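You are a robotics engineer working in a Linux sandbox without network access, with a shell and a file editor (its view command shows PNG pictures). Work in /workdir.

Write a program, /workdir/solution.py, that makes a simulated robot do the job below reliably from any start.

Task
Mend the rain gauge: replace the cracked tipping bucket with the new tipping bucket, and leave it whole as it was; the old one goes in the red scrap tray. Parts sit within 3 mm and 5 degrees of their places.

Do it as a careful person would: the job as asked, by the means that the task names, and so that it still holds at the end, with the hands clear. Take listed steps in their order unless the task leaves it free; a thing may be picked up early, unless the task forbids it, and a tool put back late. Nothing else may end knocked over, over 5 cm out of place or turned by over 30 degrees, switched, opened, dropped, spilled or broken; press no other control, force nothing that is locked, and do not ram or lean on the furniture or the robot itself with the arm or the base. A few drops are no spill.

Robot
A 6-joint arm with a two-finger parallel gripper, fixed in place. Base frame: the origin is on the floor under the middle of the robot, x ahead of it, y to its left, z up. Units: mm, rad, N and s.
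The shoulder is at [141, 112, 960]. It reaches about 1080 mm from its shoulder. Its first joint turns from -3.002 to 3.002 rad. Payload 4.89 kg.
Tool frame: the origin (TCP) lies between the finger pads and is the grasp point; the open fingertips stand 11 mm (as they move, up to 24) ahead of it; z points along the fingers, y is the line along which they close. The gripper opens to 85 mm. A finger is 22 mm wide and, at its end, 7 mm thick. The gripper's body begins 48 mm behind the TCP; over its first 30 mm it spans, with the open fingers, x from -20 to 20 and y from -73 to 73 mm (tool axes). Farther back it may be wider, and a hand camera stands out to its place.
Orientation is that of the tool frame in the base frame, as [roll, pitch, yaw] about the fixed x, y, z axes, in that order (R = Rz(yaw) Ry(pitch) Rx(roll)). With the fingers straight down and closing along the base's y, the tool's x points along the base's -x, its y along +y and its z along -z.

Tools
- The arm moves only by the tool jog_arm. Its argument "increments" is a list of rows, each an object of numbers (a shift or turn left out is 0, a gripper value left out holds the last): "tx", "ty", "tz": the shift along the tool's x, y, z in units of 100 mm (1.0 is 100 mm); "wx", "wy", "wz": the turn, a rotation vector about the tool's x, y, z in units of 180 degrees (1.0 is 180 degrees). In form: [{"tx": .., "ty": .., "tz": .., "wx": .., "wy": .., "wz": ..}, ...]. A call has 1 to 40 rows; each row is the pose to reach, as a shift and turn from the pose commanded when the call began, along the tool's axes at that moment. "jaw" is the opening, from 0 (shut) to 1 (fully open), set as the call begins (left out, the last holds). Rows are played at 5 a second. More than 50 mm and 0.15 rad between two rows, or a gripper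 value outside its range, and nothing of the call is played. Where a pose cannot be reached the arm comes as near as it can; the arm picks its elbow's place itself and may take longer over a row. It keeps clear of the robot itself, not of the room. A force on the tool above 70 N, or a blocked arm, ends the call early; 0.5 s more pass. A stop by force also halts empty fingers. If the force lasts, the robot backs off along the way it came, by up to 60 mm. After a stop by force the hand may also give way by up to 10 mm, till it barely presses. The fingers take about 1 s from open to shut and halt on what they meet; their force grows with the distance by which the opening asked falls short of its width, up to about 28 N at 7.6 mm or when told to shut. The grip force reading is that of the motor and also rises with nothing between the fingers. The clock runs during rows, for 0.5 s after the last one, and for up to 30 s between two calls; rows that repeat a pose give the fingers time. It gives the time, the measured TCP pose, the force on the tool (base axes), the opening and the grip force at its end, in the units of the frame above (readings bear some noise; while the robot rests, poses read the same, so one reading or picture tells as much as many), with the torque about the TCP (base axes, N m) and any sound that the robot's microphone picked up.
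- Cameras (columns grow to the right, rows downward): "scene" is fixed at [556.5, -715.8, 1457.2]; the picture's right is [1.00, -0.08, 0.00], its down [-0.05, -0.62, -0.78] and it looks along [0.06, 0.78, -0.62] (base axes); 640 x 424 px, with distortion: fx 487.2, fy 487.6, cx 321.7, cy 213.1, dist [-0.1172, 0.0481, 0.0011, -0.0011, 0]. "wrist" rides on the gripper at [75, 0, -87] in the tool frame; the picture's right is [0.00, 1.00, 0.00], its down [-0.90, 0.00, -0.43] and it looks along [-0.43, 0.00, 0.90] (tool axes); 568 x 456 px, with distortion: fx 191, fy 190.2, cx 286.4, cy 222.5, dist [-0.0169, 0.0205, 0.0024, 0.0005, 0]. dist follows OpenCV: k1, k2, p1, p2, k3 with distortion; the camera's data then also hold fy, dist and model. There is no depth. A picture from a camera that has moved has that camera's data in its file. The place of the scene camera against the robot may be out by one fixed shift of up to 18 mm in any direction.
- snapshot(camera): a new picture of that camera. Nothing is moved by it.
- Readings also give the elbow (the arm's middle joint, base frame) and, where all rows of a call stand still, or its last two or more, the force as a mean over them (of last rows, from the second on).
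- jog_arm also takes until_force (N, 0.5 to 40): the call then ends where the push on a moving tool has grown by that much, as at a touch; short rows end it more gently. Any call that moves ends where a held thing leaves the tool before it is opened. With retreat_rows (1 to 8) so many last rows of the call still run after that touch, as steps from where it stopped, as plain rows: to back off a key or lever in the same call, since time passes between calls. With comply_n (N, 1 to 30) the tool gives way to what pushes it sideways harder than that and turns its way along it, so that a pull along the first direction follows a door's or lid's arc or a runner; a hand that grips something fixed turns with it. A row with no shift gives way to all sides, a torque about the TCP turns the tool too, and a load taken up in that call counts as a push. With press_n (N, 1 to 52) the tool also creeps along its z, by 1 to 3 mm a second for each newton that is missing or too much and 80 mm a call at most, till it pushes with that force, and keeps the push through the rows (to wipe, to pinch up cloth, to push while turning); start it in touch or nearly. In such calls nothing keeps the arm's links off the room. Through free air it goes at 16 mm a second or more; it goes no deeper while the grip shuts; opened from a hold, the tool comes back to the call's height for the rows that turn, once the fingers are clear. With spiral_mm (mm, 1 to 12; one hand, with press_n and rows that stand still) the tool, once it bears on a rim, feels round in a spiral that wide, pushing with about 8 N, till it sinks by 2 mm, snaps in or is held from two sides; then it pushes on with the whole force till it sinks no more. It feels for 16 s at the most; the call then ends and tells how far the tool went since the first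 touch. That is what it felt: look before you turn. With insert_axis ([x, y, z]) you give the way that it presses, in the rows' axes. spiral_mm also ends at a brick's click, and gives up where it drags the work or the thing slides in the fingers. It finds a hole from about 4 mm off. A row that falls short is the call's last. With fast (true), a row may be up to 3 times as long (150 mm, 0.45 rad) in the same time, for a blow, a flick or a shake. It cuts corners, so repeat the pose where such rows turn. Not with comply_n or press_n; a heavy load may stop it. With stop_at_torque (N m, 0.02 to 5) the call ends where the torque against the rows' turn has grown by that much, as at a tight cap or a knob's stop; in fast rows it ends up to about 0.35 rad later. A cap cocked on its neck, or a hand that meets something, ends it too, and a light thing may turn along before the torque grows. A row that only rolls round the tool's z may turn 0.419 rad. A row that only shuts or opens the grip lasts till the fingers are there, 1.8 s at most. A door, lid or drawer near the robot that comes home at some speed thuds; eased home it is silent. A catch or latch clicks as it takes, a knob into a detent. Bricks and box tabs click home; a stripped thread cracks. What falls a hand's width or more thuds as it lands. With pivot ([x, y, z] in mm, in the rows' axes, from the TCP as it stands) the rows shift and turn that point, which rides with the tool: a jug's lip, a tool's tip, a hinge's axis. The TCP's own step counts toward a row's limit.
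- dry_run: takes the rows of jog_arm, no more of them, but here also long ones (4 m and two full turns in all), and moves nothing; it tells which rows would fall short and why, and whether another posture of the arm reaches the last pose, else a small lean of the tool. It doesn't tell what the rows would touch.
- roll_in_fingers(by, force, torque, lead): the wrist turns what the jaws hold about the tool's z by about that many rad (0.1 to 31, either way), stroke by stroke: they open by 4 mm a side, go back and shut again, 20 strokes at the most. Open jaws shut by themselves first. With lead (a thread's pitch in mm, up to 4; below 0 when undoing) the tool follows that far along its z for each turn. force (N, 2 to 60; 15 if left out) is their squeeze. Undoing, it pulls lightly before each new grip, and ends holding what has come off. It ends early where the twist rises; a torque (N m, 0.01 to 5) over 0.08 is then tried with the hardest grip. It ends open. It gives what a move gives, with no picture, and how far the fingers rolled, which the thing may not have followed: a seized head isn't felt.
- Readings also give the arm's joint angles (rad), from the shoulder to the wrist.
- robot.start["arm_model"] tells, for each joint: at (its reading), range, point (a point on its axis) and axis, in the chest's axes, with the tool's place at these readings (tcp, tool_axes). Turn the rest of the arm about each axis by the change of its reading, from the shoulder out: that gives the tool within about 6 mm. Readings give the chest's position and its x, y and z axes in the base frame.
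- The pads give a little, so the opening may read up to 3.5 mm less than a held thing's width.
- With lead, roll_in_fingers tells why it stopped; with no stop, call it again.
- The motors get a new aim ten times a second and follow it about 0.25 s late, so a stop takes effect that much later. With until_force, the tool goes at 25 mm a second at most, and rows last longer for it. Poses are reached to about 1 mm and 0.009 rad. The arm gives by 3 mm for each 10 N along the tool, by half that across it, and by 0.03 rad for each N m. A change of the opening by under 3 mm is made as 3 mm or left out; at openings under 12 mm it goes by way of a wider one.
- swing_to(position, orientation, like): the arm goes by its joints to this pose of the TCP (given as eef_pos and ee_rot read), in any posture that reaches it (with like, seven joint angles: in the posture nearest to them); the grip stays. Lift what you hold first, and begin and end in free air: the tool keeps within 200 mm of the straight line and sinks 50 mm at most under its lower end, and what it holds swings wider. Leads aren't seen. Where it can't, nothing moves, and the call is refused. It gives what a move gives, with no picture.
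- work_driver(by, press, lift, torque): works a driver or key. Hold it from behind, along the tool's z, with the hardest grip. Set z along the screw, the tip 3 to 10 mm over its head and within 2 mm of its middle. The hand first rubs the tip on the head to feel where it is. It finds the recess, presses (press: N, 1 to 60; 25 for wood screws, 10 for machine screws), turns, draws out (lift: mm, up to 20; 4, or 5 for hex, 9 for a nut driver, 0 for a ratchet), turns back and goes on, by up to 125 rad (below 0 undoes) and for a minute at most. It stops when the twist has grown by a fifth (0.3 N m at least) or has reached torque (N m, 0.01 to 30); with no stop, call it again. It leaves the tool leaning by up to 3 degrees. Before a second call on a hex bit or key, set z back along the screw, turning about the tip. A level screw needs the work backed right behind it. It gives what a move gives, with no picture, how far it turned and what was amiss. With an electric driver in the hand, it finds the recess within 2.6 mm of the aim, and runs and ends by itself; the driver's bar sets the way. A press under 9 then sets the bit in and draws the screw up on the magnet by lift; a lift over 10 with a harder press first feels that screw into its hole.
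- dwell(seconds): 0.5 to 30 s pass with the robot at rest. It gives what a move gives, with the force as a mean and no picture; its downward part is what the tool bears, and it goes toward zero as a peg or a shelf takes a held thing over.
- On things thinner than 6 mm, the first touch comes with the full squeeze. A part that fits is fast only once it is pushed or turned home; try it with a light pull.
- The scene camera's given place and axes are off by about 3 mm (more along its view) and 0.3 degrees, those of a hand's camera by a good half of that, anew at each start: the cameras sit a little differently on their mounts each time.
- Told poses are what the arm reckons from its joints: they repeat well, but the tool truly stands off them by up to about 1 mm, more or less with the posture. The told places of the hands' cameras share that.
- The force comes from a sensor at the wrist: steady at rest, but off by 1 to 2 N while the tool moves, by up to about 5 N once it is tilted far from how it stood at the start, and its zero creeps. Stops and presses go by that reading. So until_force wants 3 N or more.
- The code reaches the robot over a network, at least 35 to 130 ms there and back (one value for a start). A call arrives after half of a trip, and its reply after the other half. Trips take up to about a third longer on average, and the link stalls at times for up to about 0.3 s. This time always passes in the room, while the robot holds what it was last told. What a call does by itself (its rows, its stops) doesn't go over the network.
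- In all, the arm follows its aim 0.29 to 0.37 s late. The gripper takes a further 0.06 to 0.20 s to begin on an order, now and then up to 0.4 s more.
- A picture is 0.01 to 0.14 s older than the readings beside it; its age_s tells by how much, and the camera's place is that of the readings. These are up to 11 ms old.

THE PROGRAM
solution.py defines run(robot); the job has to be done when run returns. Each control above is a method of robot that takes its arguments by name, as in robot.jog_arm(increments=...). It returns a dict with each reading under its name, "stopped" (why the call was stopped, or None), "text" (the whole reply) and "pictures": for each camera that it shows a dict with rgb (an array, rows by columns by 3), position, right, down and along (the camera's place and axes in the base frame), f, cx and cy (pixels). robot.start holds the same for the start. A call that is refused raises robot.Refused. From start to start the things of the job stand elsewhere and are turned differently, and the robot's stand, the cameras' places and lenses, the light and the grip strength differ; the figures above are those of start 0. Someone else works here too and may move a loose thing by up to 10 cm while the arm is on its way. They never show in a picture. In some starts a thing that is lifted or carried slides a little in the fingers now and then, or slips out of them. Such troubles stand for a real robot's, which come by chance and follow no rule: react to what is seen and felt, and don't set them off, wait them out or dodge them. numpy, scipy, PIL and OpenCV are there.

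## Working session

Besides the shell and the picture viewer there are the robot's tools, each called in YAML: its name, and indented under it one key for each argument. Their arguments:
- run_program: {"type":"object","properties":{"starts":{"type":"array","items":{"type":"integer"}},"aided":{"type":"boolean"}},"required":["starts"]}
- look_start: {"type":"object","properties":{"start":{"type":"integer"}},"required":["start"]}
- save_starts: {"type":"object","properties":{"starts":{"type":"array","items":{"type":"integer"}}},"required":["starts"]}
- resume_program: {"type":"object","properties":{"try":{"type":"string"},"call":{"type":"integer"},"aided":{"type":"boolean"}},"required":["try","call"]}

Start 0 reads:
time_s: 0.0
eef_pos: [462.7, -127.2, 1012.6]
ee_rot: [-3.14, 0.002, 3.142]
contact_force: [0.0, 0.0, 0.0]
ft_torque: [0.0, 0.0, 0.0]
width: 85.2
grasp_force: 0.1
joint angles: [-0.628, -0.171, 0.0, 2.063, 1.895, 1.571, -0.628]
elbow: [6.0, 47.9, 1378.9]
chest position: [-0.1, -0.1, 960.1]
chest axes: [[1.0, 0.0, 0.0], [0.0, 1.0, 0.0], [0.0, 0.0, 1.0]]
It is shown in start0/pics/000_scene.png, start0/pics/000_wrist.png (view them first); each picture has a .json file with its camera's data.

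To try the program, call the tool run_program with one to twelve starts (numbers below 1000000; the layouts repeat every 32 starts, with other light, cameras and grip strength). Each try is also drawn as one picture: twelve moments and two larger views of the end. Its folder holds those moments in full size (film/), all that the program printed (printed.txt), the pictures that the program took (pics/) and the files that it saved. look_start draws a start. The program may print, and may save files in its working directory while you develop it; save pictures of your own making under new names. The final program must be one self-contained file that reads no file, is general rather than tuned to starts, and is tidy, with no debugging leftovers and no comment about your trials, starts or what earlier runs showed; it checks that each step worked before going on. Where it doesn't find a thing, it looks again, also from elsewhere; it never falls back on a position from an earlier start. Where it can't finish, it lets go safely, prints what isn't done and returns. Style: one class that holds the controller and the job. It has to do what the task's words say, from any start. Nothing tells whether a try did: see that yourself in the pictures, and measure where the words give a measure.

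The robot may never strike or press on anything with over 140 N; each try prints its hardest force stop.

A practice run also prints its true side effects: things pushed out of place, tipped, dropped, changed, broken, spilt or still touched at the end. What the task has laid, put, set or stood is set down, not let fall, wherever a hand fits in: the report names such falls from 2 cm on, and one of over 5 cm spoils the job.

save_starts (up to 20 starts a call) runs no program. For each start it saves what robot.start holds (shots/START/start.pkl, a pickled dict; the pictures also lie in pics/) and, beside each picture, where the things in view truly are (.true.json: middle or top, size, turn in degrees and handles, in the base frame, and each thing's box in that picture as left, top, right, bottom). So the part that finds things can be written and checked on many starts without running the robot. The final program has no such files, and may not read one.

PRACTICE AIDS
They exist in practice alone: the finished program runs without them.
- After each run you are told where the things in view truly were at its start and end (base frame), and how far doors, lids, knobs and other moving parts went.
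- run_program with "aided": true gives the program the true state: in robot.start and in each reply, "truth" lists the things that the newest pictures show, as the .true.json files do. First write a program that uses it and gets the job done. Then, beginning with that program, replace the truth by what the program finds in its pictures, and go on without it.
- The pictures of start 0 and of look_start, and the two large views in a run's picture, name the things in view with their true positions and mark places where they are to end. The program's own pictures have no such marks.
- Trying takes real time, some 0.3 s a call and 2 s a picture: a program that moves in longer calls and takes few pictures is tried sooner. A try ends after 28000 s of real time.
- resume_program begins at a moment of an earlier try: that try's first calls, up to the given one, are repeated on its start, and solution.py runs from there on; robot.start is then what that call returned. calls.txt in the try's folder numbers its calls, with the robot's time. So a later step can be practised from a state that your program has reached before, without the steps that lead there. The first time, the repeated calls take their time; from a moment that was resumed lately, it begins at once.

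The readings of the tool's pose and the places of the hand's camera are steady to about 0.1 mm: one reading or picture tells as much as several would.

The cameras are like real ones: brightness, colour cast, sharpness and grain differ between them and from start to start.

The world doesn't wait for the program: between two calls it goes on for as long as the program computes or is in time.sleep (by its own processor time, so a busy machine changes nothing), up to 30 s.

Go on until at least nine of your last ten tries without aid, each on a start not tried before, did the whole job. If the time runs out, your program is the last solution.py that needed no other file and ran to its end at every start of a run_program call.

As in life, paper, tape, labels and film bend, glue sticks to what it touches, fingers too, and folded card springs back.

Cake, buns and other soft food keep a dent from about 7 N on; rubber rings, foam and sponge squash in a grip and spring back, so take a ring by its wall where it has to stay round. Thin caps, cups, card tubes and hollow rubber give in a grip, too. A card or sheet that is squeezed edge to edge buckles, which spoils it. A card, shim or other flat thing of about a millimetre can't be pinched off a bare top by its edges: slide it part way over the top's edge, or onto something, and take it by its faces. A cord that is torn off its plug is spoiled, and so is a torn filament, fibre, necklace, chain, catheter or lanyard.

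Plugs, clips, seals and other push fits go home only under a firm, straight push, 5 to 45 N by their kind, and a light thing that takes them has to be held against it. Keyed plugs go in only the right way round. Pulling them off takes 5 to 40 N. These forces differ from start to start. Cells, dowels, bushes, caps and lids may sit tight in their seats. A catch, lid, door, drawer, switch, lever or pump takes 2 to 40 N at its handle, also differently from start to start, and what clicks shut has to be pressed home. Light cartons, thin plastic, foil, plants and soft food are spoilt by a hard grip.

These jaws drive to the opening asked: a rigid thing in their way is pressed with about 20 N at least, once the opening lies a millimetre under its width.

```bash
cd /workdir; ls -laR . | head -50; cat start0/pics/*.json
```

```text
.:
total 16
drwxr-xr-x  4 agent agent 4096 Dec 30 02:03 .
drwxr-xr-x 22 root  root  4096 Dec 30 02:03 ..
drwxr-xr-x  2 agent agent 4096 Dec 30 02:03 pics
drwxr-xr-x  3 agent agent 4096 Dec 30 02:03 start0

./pics:
total 8
drwxr-xr-x 2 agent agent 4096 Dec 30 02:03 .
drwxr-xr-x 4 agent agent 4096 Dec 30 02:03 ..

./start0:
total 12
drwxr-xr-x 3 agent agent 4096 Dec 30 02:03 .
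drwxr-xr-x 4 agent agent 4096 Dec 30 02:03 ..
drwxr-xr-x 2 agent agent 4096 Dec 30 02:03 pics

./start0/pics:
total 852
drwxr-xr-x 2 agent agent   4096 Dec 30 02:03 .
drwxr-xr-x 3 agent agent   4096 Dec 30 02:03 ..
-rw-r--r-- 1 agent agent    274 Jan  1  1970 000_scene.json
-rw-r--r-- 1 agent agent 436897 Jan  1  1970 000_scene.png
-rw-r--r-- 1 agent agent    273 Jan  1  1970 000_wrist.json
-rw-r--r-- 1 agent agent 414801 Jan  1  1970 000_wrist.png
{"position": [556.5, -715.8, 1457.2], "right": [0.997, -0.0769, 0.0], "down": [-0.0479, -0.6212, -0.7822], "along": [0.0601, 0.7798, -0.6231], "f": 487.2, "cx": 321.7, "cy": 213.1, "fy": 487.6, "dist": [-0.1172, 0.0481, 0.0011, -0.0011, 0], "model": "radial", "age_s": 0.03}{"position": [387.7, -127.1, 1098.9], "right": [0.0006, 1.0, -0.0015], "down": [0.9016, 0.0001, 0.4327], "along": [0.4327, -0.0015, -0.9016], "f": 191.0, "cx": 286.4, "cy": 222.5, "fy": 190.2, "dist": [-0.0169, 0.0205, 0.0024, 0.0005, 0], "model": "radial", "age_s": 0.014}
```

View /workdir/start0/pics/000_scene.png

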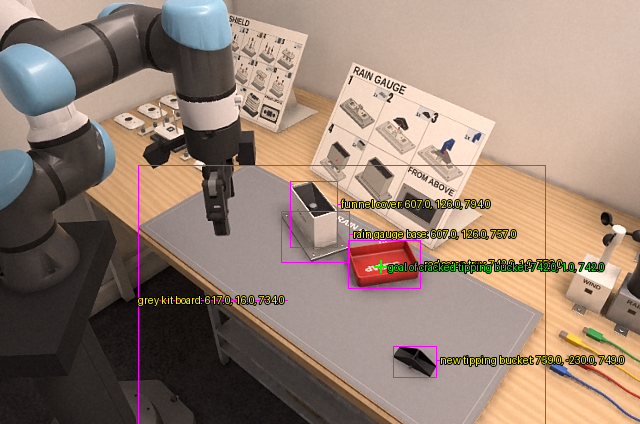

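View /workdir/start0/pics/000_wrist.png

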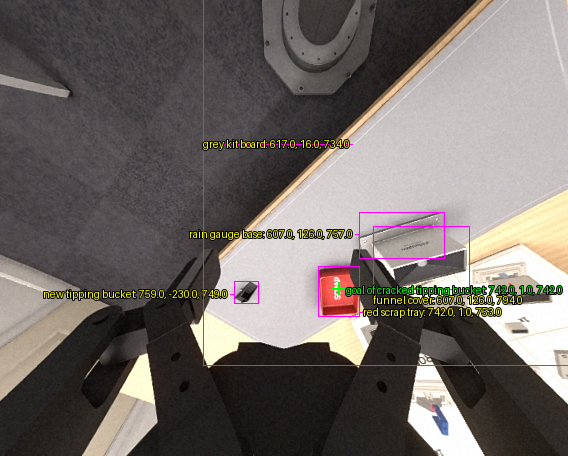

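save_starts:
  starts: [0,1,2,3,4,5,6,7,8,9,10,11,12,13,14,15,16,17,18,19]

```text
shots/0: start.pkl, pics/000_scene.true.json, pics/000_wrist.true.json
shots/1: start.pkl, pics/000_scene.true.json, pics/000_wrist.true.json
shots/2: start.pkl, pics/000_scene.true.json, pics/000_wrist.true.json
shots/3: start.pkl, pics/000_scene.true.json, pics/000_wrist.true.json
shots/4: start.pkl, pics/000_scene.true.json, pics/000_wrist.true.json
shots/5: start.pkl, pics/000_scene.true.json, pics/000_wrist.true.json
shots/6: start.pkl, pics/000_scene.true.json, pics/000_wrist.true.json
shots/7: start.pkl, pics/000_scene.true.json, pics/000_wrist.true.json
shots/8: start.pkl, pics/000_scene.true.json, pics/000_wrist.true.json
shots/9: start.pkl, pics/000_scene.true.json, pics/000_wrist.true.json
shots/10: start.pkl, pics/000_scene.true.json, pics/000_wrist.true.json
shots/11: start.pkl, pics/000_scene.true.json, pics/000_wrist.true.json
shots/12: start.pkl, pics/000_scene.true.json, pics/000_wrist.true.json
shots/13: start.pkl, pics/000_scene.true.json, pics/000_wrist.true.json
shots/14: start.pkl, pics/000_scene.true.json, pics/000_wrist.true.json
shots/15: start.pkl, pics/000_scene.true.json, pics/000_wrist.true.json
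shots/16: start.pkl, pics/000_scene.true.json, pics/000_wrist.true.json
shots/17: start.pkl, pics/000_scene.true.json, pics/000_wrist.true.json
shots/18: start.pkl, pics/000_scene.true.json, pics/000_wrist.true.json
shots/19: start.pkl, pics/000_scene.true.json, pics/000_wrist.true.json
```

```bash
cd /workdir; ls -R shots | head -40; cat shots/0/pics/*.true.json; nproc; free -g; python3 -c "import cv2,scipy,numpy;print(cv2.__version__,scipy.__version__,numpy.__version__)"; pip list 2>/dev/null
```

```text
shots:
0
1
10
11
12
13
14
15
16
17
18
19
2
3
4
5
6
7
8
9

shots/0:
pics
start.pkl

shots/0/pics:
000_scene.json
000_scene.png
000_scene.true.json
000_wrist.json
000_wrist.png
000_wrist.true.json

shots/1:
pics
start.pkl

shots/1/pics:
000_scene.json
{"time_s": 0.0, "things": [{"name": "rain gauge base", "centre": [607.0, 126.0, 757.0], "size": [170.0, 90.0, 38.0], "yaw": -69.0, "tilt": 0, "foot_top_z": [738.0, 776.0], "box": [281, 211, 349, 262]}, {"name": "new tipping bucket", "centre": [759.0, -230.0, 749.0], "size": [72.0, 37.0, 23.0], "yaw": -40.0, "tilt": 0, "foot_top_z": [738.0, 761.0], "box": [393, 346, 436, 377]}, {"name": "funnel cover", "centre": [607.0, 126.0, 794.0], "size": [124.0, 54.0, 80.0], "yaw": -69.0, "tilt": 0, "foot_top_z": [754.0, 834.0], "box": [290, 181, 337, 247]}, {"name": "scrap", "top": [742.0, 1.0, 742.0], "size": [124.0, 84.0], "yaw": -173.0}, {"name": "grey kit board", "centre": [617.0, 16.0, 734.0], "size": [820.0, 360.0, 8.0], "yaw": -45.0, "tilt": 0, "foot_top_z": [730.0, 738.0], "box": [138, 165, 545, 435]}, {"name": "red scrap tray", "centre": [742.0, 1.0, 753.0], "size": [130.0, 90.0, 30.0], "yaw": -173.0, "tilt": 0, "foot_top_z": [738.0, 768.0], "box": [348, 240, 420, 288]}]}{"time_s": 0.0, "things": [{"name": "rain gauge base",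 "centre": [607.0, 126.0, 757.0], "size": [170.0, 90.0, 38.0], "yaw": -69.0, "tilt": 0, "foot_top_z": [738.0, 776.0], "box": [359, 212, 444, 258]}, {"name": "new tipping bucket", "centre": [759.0, -230.0, 749.0], "size": [72.0, 37.0, 23.0], "yaw": -40.0, "tilt": 0, "foot_top_z": [738.0, 761.0], "box": [234, 281, 258, 303]}, {"name": "funnel cover", "centre": [607.0, 126.0, 794.0], "size": [124.0, 54.0, 80.0], "yaw": -69.0, "tilt": 0, "foot_top_z": [754.0, 834.0], "box": [373, 226, 469, 289]}, {"name": "scrap", "top": [742.0, 1.0, 742.0], "size": [124.0, 84.0], "yaw": -173.0}, {"name": "grey kit board", "centre": [617.0, 16.0, 734.0], "size": [820.0, 360.0, 8.0], "yaw": -45.0, "tilt": 0, "foot_top_z": [730.0, 738.0], "box": [203, -74, 663, 365]}, {"name": "red scrap tray", "centre": [742.0, 1.0, 753.0], "size": [130.0, 90.0, 30.0], "yaw": -173.0, "tilt": 0, "foot_top_z": [738.0, 768.0], "box": [318, 266, 359, 316]}]}2
               total        used        free      shared  buff/cache   available
Mem:               3           0           3           0           0           3
Swap:              0           0           0
4.12.0 1.16.1 2.3.5
```

save_starts:
  starts: [20,21,22,23,24,25,26,27,28,29,30,31]

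```text
shots/20: start.pkl, pics/000_scene.true.json, pics/000_wrist.true.json
shots/21: start.pkl, pics/000_scene.true.json, pics/000_wrist.true.json
shots/22: start.pkl, pics/000_scene.true.json, pics/000_wrist.true.json
shots/23: start.pkl, pics/000_scene.true.json, pics/000_wrist.true.json
shots/24: start.pkl, pics/000_scene.true.json, pics/000_wrist.true.json
shots/25: start.pkl, pics/000_scene.true.json, pics/000_wrist.true.json
shots/26: start.pkl, pics/000_scene.true.json, pics/000_wrist.true.json
shots/27: start.pkl, pics/000_scene.true.json, pics/000_wrist.true.json
shots/28: start.pkl, pics/000_scene.true.json, pics/000_wrist.true.json
shots/29: start.pkl, pics/000_scene.true.json, pics/000_wrist.true.json
shots/30: start.pkl, pics/000_scene.true.json, pics/000_wrist.true.json
shots/31: start.pkl, pics/000_scene.true.json, pics/000_wrist.true.json
```

```bash
cd /workdir; cat > /tmp/a.py <<'E'
import json,pickle,numpy as np
for s in range(32):
    try: t=json.load(open(f'shots/{s}/pics/000_scene.true.json'))['things']
    except Exception as e: print(s,e); continue
    st=pickle.load(open(f'shots/{s}/start.pkl','rb'))
    print(s, np.round(st['eef_pos']), st['pictures']['scene']['position'], '|', ' | '.join(f"{x['name'][:9]} {x.get('centre',x.get('top'))} {x['size']} {x['yaw']}" for x in t if x['name']!='scrap'))
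st=pickle.load(open(f'shots/0/start.pkl','rb'))
for k,v in st.items():
    if k!='pictures': print(k,v)
print({k:{a:b for a,b in v.items() if a!='rgb'} for k,v in st['pictures'].items()})
E
python3 /tmp/a.py
```

```text
0 [ 463. -127. 1013.] [ 556.5 -715.8 1457.2] | rain gaug [607.0, 126.0, 757.0] [170.0, 90.0, 38.0] -69.0 | new tippi [759.0, -230.0, 749.0] [72.0, 37.0, 23.0] -40.0 | funnel co [607.0, 126.0, 794.0] [124.0, 54.0, 80.0] -69.0 | grey kit  [617.0, 16.0, 734.0] [820.0, 360.0, 8.0] -45.0 | red scrap [742.0, 1.0, 753.0] [130.0, 90.0, 30.0] -173.0
1 [ 399. -418. 1029.] [1322.9  -66.4 1722.1] | rain gaug [748.0, -488.0, 757.0] [170.0, 90.0, 38.0] 162.0 | new tippi [608.0, -557.0, 749.0] [72.0, 37.0, 23.0] 72.0 | funnel co [748.0, -488.0, 794.0] [124.0, 54.0, 80.0] 162.0 | red scrap [398.0, -542.0, 753.0] [130.0, 90.0, 30.0] -180.0 | blue plug [200.0, -524.0, 736.0] [14.0, 12.0, 49.0] -90.0 | grey kit  [658.0, -451.0, 734.0] [820.0, 360.0, 8.0] -180.0 | red plug [172.0, -563.0, 736.0] [12.0, 12.0, 50.0] -90.0 | yellow pl [200.0, -602.0, 736.0] [14.0, 12.0, 49.0] -90.0 | green plu [170.0, -641.0, 735.0] [16.0, 10.0, 45.0] -90.0
2 [  34.  620. 1064.] [-129.2 1541.8 1550.4] | rain gaug [341.0, 693.0, 757.0] [170.0, 90.0, 38.0] -145.0 | new tippi [319.0, 487.0, 749.0] [72.0, 37.0, 23.0] -53.0 | funnel co [341.0, 693.0, 794.0] [124.0, 54.0, 80.0] -145.0
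3 [ 240.  436. 1058.] [ 203.5 1229.1 1558.5] | rain gaug [318.0, 834.0, 757.0] [170.0, 90.0, 38.0] -87.0 | new tippi [343.0, 643.0, 749.0] [72.0, 37.0, 23.0] 14.0 | funnel co [318.0, 834.0, 794.0] [124.0, 54.0, 80.0] -87.0 | blue plug [474.0, 400.0, 736.0] [14.0, 12.0, 49.0] 0.0 | red plug [513.0, 372.0, 736.0] [12.0, 12.0, 50.0] 0.0 | yellow pl [552.0, 400.0, 736.0] [14.0, 12.0, 49.0] 0.0
4 [ 403. -396. 1102.] [1187.2 -337.8 1376.1] | rain gaug [688.0, -614.0, 757.0] [170.0, 90.0, 38.0] 178.0 | new tippi [417.0, -500.0, 749.0] [72.0, 37.0, 23.0] 162.0 | funnel co [688.0, -614.0, 794.0] [124.0, 54.0, 80.0] 178.0 | red scrap [389.0, -594.0, 753.0] [130.0, 90.0, 30.0] -180.0Traceback (most recent call last):
  File "/tmp/a.py", line 6, in <module>
    print(s, np.round(st['eef_pos']), st['pictures']['scene']['position'], '|', ' | '.join(f"{x['name'][:9]} {x.get('centre',x.get('top'))} {x['size']} {x['yaw']}" for x in t if x['name']!='scrap'))
                                                                                ~~~~~~~~~~^^^^^^^^^^^^^^^^^^^^^^^^^^^^^^^^^^^^^^^^^^^^^^^^^^^^^^^^^^^^^^^^^^^^^^^^^^^^^^^^^^^^^^^^^^^^^^^^^^^^^^^^^^^
  File "/tmp/a.py", line 6, in <genexpr>
    print(s, np.round(st['eef_pos']), st['pictures']['scene']['position'], '|', ' | '.join(f"{x['name'][:9]} {x.get('centre',x.get('top'))} {x['size']} {x['yaw']}" for x in t if x['name']!='scrap'))
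                                                                                                                                             ~^^^^^^^^
KeyError: 'size'
```

```bash
cd /workdir; cat > /tmp/a.py <<'E'
import json,pickle,numpy as np
names=set()
for s in range(32):
    t=json.load(open(f'shots/{s}/pics/000_scene.true.json'))['things']
    w=json.load(open(f'shots/{s}/pics/000_wrist.true.json'))['things']
    st=pickle.load(open(f'shots/{s}/start.pkl','rb'))
    d={x['name']:x for x in w}; d.update({x['name']:x for x in t})
    names|=set(d)
    sn={x['name'] for x in t}; wn={x['name'] for x in w}
    o=''
    for n in ['rain gauge base','funnel cover','new tipping bucket','red scrap tray','grey kit board']:
        if n in d: o+=f" | {n[:4]}{'S' if n in sn else '-'}{'W' if n in wn else '-'} {d[n]['centre'][0]:.0f},{d[n]['centre'][1]:.0f},{d[n]['centre'][2]:.0f} {d[n]['yaw']:.0f}"
        else: o+=f' | {n[:4]} none'
    print(s, np.round(st['eef_pos']), np.round(st['chest_position']) if 'chest_position' in st else '', o)
print(names)
st=pickle.load(open(f'shots/0/start.pkl','rb'))
for k,v in st.items():
    if k!='pictures': print(k,v)
print({k:{a:b for a,b in v.items() if a!='rgb'} for k,v in st['pictures'].items()})
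E
python3 /tmp/a.py
```

```text
0 [ 463. -127. 1013.]   | rainSW 607,126,757 -69 | funnSW 607,126,794 -69 | new SW 759,-230,749 -40 | red SW 742,1,753 -173 | greySW 617,16,734 -45
1 [ 399. -418. 1029.]   | rainSW 748,-488,757 162 | funnSW 748,-488,794 162 | new SW 608,-557,749 72 | red SW 398,-542,753 -180 | greySW 658,-451,734 -180
2 [  34.  620. 1064.]   | rainSW 341,693,757 -145 | funnSW 341,693,794 -145 | new SW 319,487,749 -53 | red  none | grey none
3 [ 240.  436. 1058.]   | rainSW 318,834,757 -87 | funnSW 318,834,794 -87 | new SW 343,643,749 14 | red  none | grey none
4 [ 403. -396. 1102.]   | rainSW 688,-614,757 178 | funnSW 688,-614,794 178 | new SW 417,-500,749 162 | red SW 389,-594,753 -180 | grey none
5 [ 542.  122. 1062.]   | rainSW 378,669,757 -94 | funnSW 378,669,794 -94 | new SW 377,476,749 -94 | red  none | grey none
6 [ 465. -379. 1031.]   | rainSW 817,-400,757 132 | funnSW 817,-400,794 132 | new SW 673,-437,749 -109 | red SW 615,-538,753 180 | grey none
7 [ -76.  511. 1050.]   | rainSW 355,790,757 -79 | funnSW 355,790,794 -79 | new SW 320,568,749 -9 | red  none | grey none
8 [ 468.   -4. 1015.]   | rainSW 764,-440,757 165 | funnSW 764,-440,794 165 | new SW 458,-364,749 -136 | red  none | grey none
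9 [ 313.  407. 1064.]   | rainSW 488,624,757 -85 | funnSW 488,624,794 -85 | new SW 298,441,749 83 | red SW 488,415,753 -90 | greySW 398,675,734 -90
10 [ 502. -327. 1049.]   | rainSW 823,-430,757 -140 | funnSW 823,-430,794 -140 | new SW 667,-404,749 95 | red SW 615,-588,753 180 | grey none
11 [ 378. -214. 1062.]   | rainSW 776,-411,757 159 | funnSW 776,-411,794 159 | new SW 567,-399,749 -60 | red  none | grey none
12 [  72. -508. 1030.]   | rainSW 627,-470,757 -179 | funnSW 627,-470,794 -179 | new SW 487,-456,749 -122 | red  none | grey none
13 [ 464. -138. 1044.]   | rainSW 739,-413,757 170 | funnSW 739,-413,794 170 | new SW 499,-355,749 85 | red  none | grey none
14 [ 343.  280. 1013.]   | rainSW 490,748,757 -76 | funnSW 490,748,794 -76 | new SW 320,646,749 -89 | red SW 488,515,753 -90 | grey none
15 [ 556. -162. 1043.]   | rainSW 755,-567,757 -134 | funnSW 755,-567,794 -134 | new SW 599,-463,749 -74 | red  none | grey none
16 [ 491.  222. 1120.]   | rainSW 457,783,757 -122 | funnSW 457,783,794 -122 | new SW 317,565,749 98 | red  none | grey none
17 [ 321.  357. 1012.]   | rainSW 319,737,757 -64 | funnSW 319,737,794 -64 | new SW 476,696,749 84 | red SW 321,536,753 141 | grey none
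18 [-144.  588. 1015.]   | rainSW 318,799,757 -123 | funnSW 318,799,794 -123 | new SW 486,774,749 116 | red  none | grey none
19 [ 331.  369. 1105.]   | rainSW 470,799,757 -131 | funnSW 470,799,794 -131 | new SW 468,628,749 150 | red SW 424,460,753 -107 | grey none
20 [ 399. -311. 1017.]   | rainSW 810,-397,757 162 | funnSW 810,-397,794 162 | new SW 572,-342,749 96 | red  none | grey none
21 [ 101.  549. 1082.]   | rainSW 360,825,757 -44 | funnSW 360,825,794 -44 | new SW 263,611,749 -105 | red SW 384,521,753 28 | grey none
22 [ 353.  376. 1113.]   | rainSW 305,656,757 -103 | funnSW 305,656,794 -103 | new SW 253,451,749 -146 | red  none | grey none
23 [ 619.  -34. 1030.]   | rainSW 705,-494,757 153 | funnSW 705,-494,794 153 | new SW 522,-344,749 138 | red  none | grey none
24 [ 255. -570. 1023.]   | rainSW 727,-492,757 128 | funnSW 727,-492,794 128 | new SW 459,-370,749 -118 | red SW 446,-510,753 47 | grey none
25 [ 584.  190. 1050.]   | rainSW 455,704,757 -90 | funnSW 455,704,794 -90 | new SW 256,434,749 -168 | red SW 482,405,753 -90 | grey none
26 [ 336.  447. 1069.]   | rainSW 357,767,757 -51 | funnSW 357,767,794 -51 | new SW 350,539,749 -132 | red SW 488,511,753 -90 | grey none
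27 [ 447.  377. 1013.]   | rainSW 406,824,757 -111 | funnSW 406,824,794 -111 | new SW 491,676,749 28 | red SW 450,539,753 117 | greySW 398,725,734 -90
28 [  50.  468. 1013.]   | rainSW 397,839,757 -70 | funnSW 397,839,794 -70 | new SW 294,678,749 134 | red  none | grey none
29 [ 464. -424. 1062.]   | rainSW 742,-581,757 -177 | funnSW 742,-581,794 -177 | new SW 679,-455,749 -26 | red SW 565,-638,753 180 | grey none
30 [ 103. -484. 1071.]   | rainSW 645,-514,757 -151 | funnSW 645,-514,794 -151 | new SW 446,-427,749 17 | red  none | grey none
31 [ 588.  -56. 1052.]   | rainSW 758,-445,757 -133 | funnSW 758,-445,794 -133 | new SW 677,-599,749 34 | red  none | grey none
{'red scrap tray', 'scrap', 'grey kit board', 'logger switch', 'funnel cover', 'leaflet', 'rain gauge base', 'new tipping bucket', 'yellow plug', 'red plug', 'blue plug', 'green plug'}
stopped None
text time_s: 0.0
eef_pos: [462.7, -127.2, 1012.6]
ee_rot: [-3.14, 0.002, 3.142]
contact_force: [0.0, 0.0, 0.0]
ft_torque: [0.0, 0.0, 0.0]
width: 85.2
grasp_force: 0.1
joint angles: [-0.628, -0.171, 0.0, 2.063, 1.895, 1.571, -0.628]
elbow: [6.0, 47.9, 1378.9]
chest position: [-0.1, -0.1, 960.1]
chest axes: [[1.0, 0.0, 0.0], [0.0, 1.0, 0.0], [0.0, 0.0, 1.0]]
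time_s 0.0
eef_pos [462.7, -127.2, 1012.6]
ee_rot [-3.14, 0.002, 3.142]
contact_force [0.0, 0.0, 0.0]
ft_torque [0.0, 0.0, 0.0]
width 85.2
grasp_force 0.1
joint angles [-0.628, -0.171, 0.0, 2.063, 1.895, 1.571, -0.628]
elbow [6.0, 47.9, 1378.9]
chest position [-0.1, -0.1, 960.1]
chest axes [[1.0, 0.0, 0.0], [0.0, 1.0, 0.0], [0.0, 0.0, 1.0]]
arm_model {'at': [-0.62902, -0.17017, 0.0, 2.06368, 1.89613, 1.5708, -0.62849], 'range': [[-2.96706, 2.96706], [-1.65806, 1.95477], [0.0, 0.0], [0.03491, 2.86234], [-1.15192, 4.76475], [-2.96706, 2.96706], [-3.05433, 3.05433]], 'point': [[60.0, 0.0, 0.0], [141.2, 111.6, 0.0], [141.2, 111.6, 0.0], [5.9, 48.0, 418.9], [306.5, -170.7, 294.5], [381.2, -68.0, 294.5], [462.3, -127.0, 194.8]], 'axis': [[0.0, 0.0, 1.0], [0.5883, 0.8086, 0.0], [0.0, 0.0, 0.0], [0.5883, 0.8086, 0.0], [-0.5883, -0.8086, 0.0], [-0.8086, 0.5883, -0.0026], [0.0021, -0.0016, -1.0]], 'slides': [False, False, False, False, False, False, False], 'tcp': [462.6, -127.2, 52.7], 'tool_axes': [[-1.0, 0.0006, -0.0021], [0.0006, 1.0, -0.0016], [0.0021, -0.0016, -1.0]]}
{'scene': {'position': array([ 556.5, -715.8, 1457.2]), 'right': array([ 0.997 , -0.0769,  0.    ]), 'down': array([-0.0479, -0.6212, -0.7822]), 'along': array([ 0.0601,  0.7798, -0.6231]), 'f': 487.2, 'cx': 321.7, 'cy': 213.1, 'fy': 487.6, 'dist': array([-0.1172,  0.0481,  0.0011, -0.0011,  0.    ]), 'model': 'radial', 'age_s': 0.03}, 'wrist': {'position': array([ 387.7, -127.1, 1098.9]), 'right': array([ 6.0e-04,  1.0e+00, -1.5e-03]), 'down': array([9.016e-01, 1.000e-04, 4.327e-01]), 'along': array([ 0.4327, -0.0015, -0.9016]), 'f': 191.0, 'cx': 286.4, 'cy': 222.5, 'fy': 190.2, 'dist': array([-0.0169,  0.0205,  0.0024,  0.0005,  0.    ]), 'model': 'radial', 'age_s': 0.014}}
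```

```bash
cd /workdir; cat > /tmp/m.py <<'E'
import cv2,numpy as np
for k in range(0,32,8):
    ims=[]
    for s in range(k,k+8):
        im=cv2.imread(f'shots/{s}/pics/000_scene.png'); im=cv2.resize(im,(640,424)); cv2.putText(im,str(s),(5,25),0,1,(0,255,255),2); ims.append(im)
    ims.append(ims[0]*0)
    cv2.imwrite(f'/tmp/m{k}.png',np.vstack([np.hstack(ims[i:i+3]) for i in (0,3,6)]))
im=cv2.imread('shots/0/pics/000_scene.png'); print(im.shape)
cv2.imwrite('/tmp/c0.png',cv2.resize(im[50:300,260:510],None,fx=5,fy=5,interpolation=cv2.INTER_CUBIC))
E
python3 /tmp/m.py
```

```text
(424, 640, 3)
```

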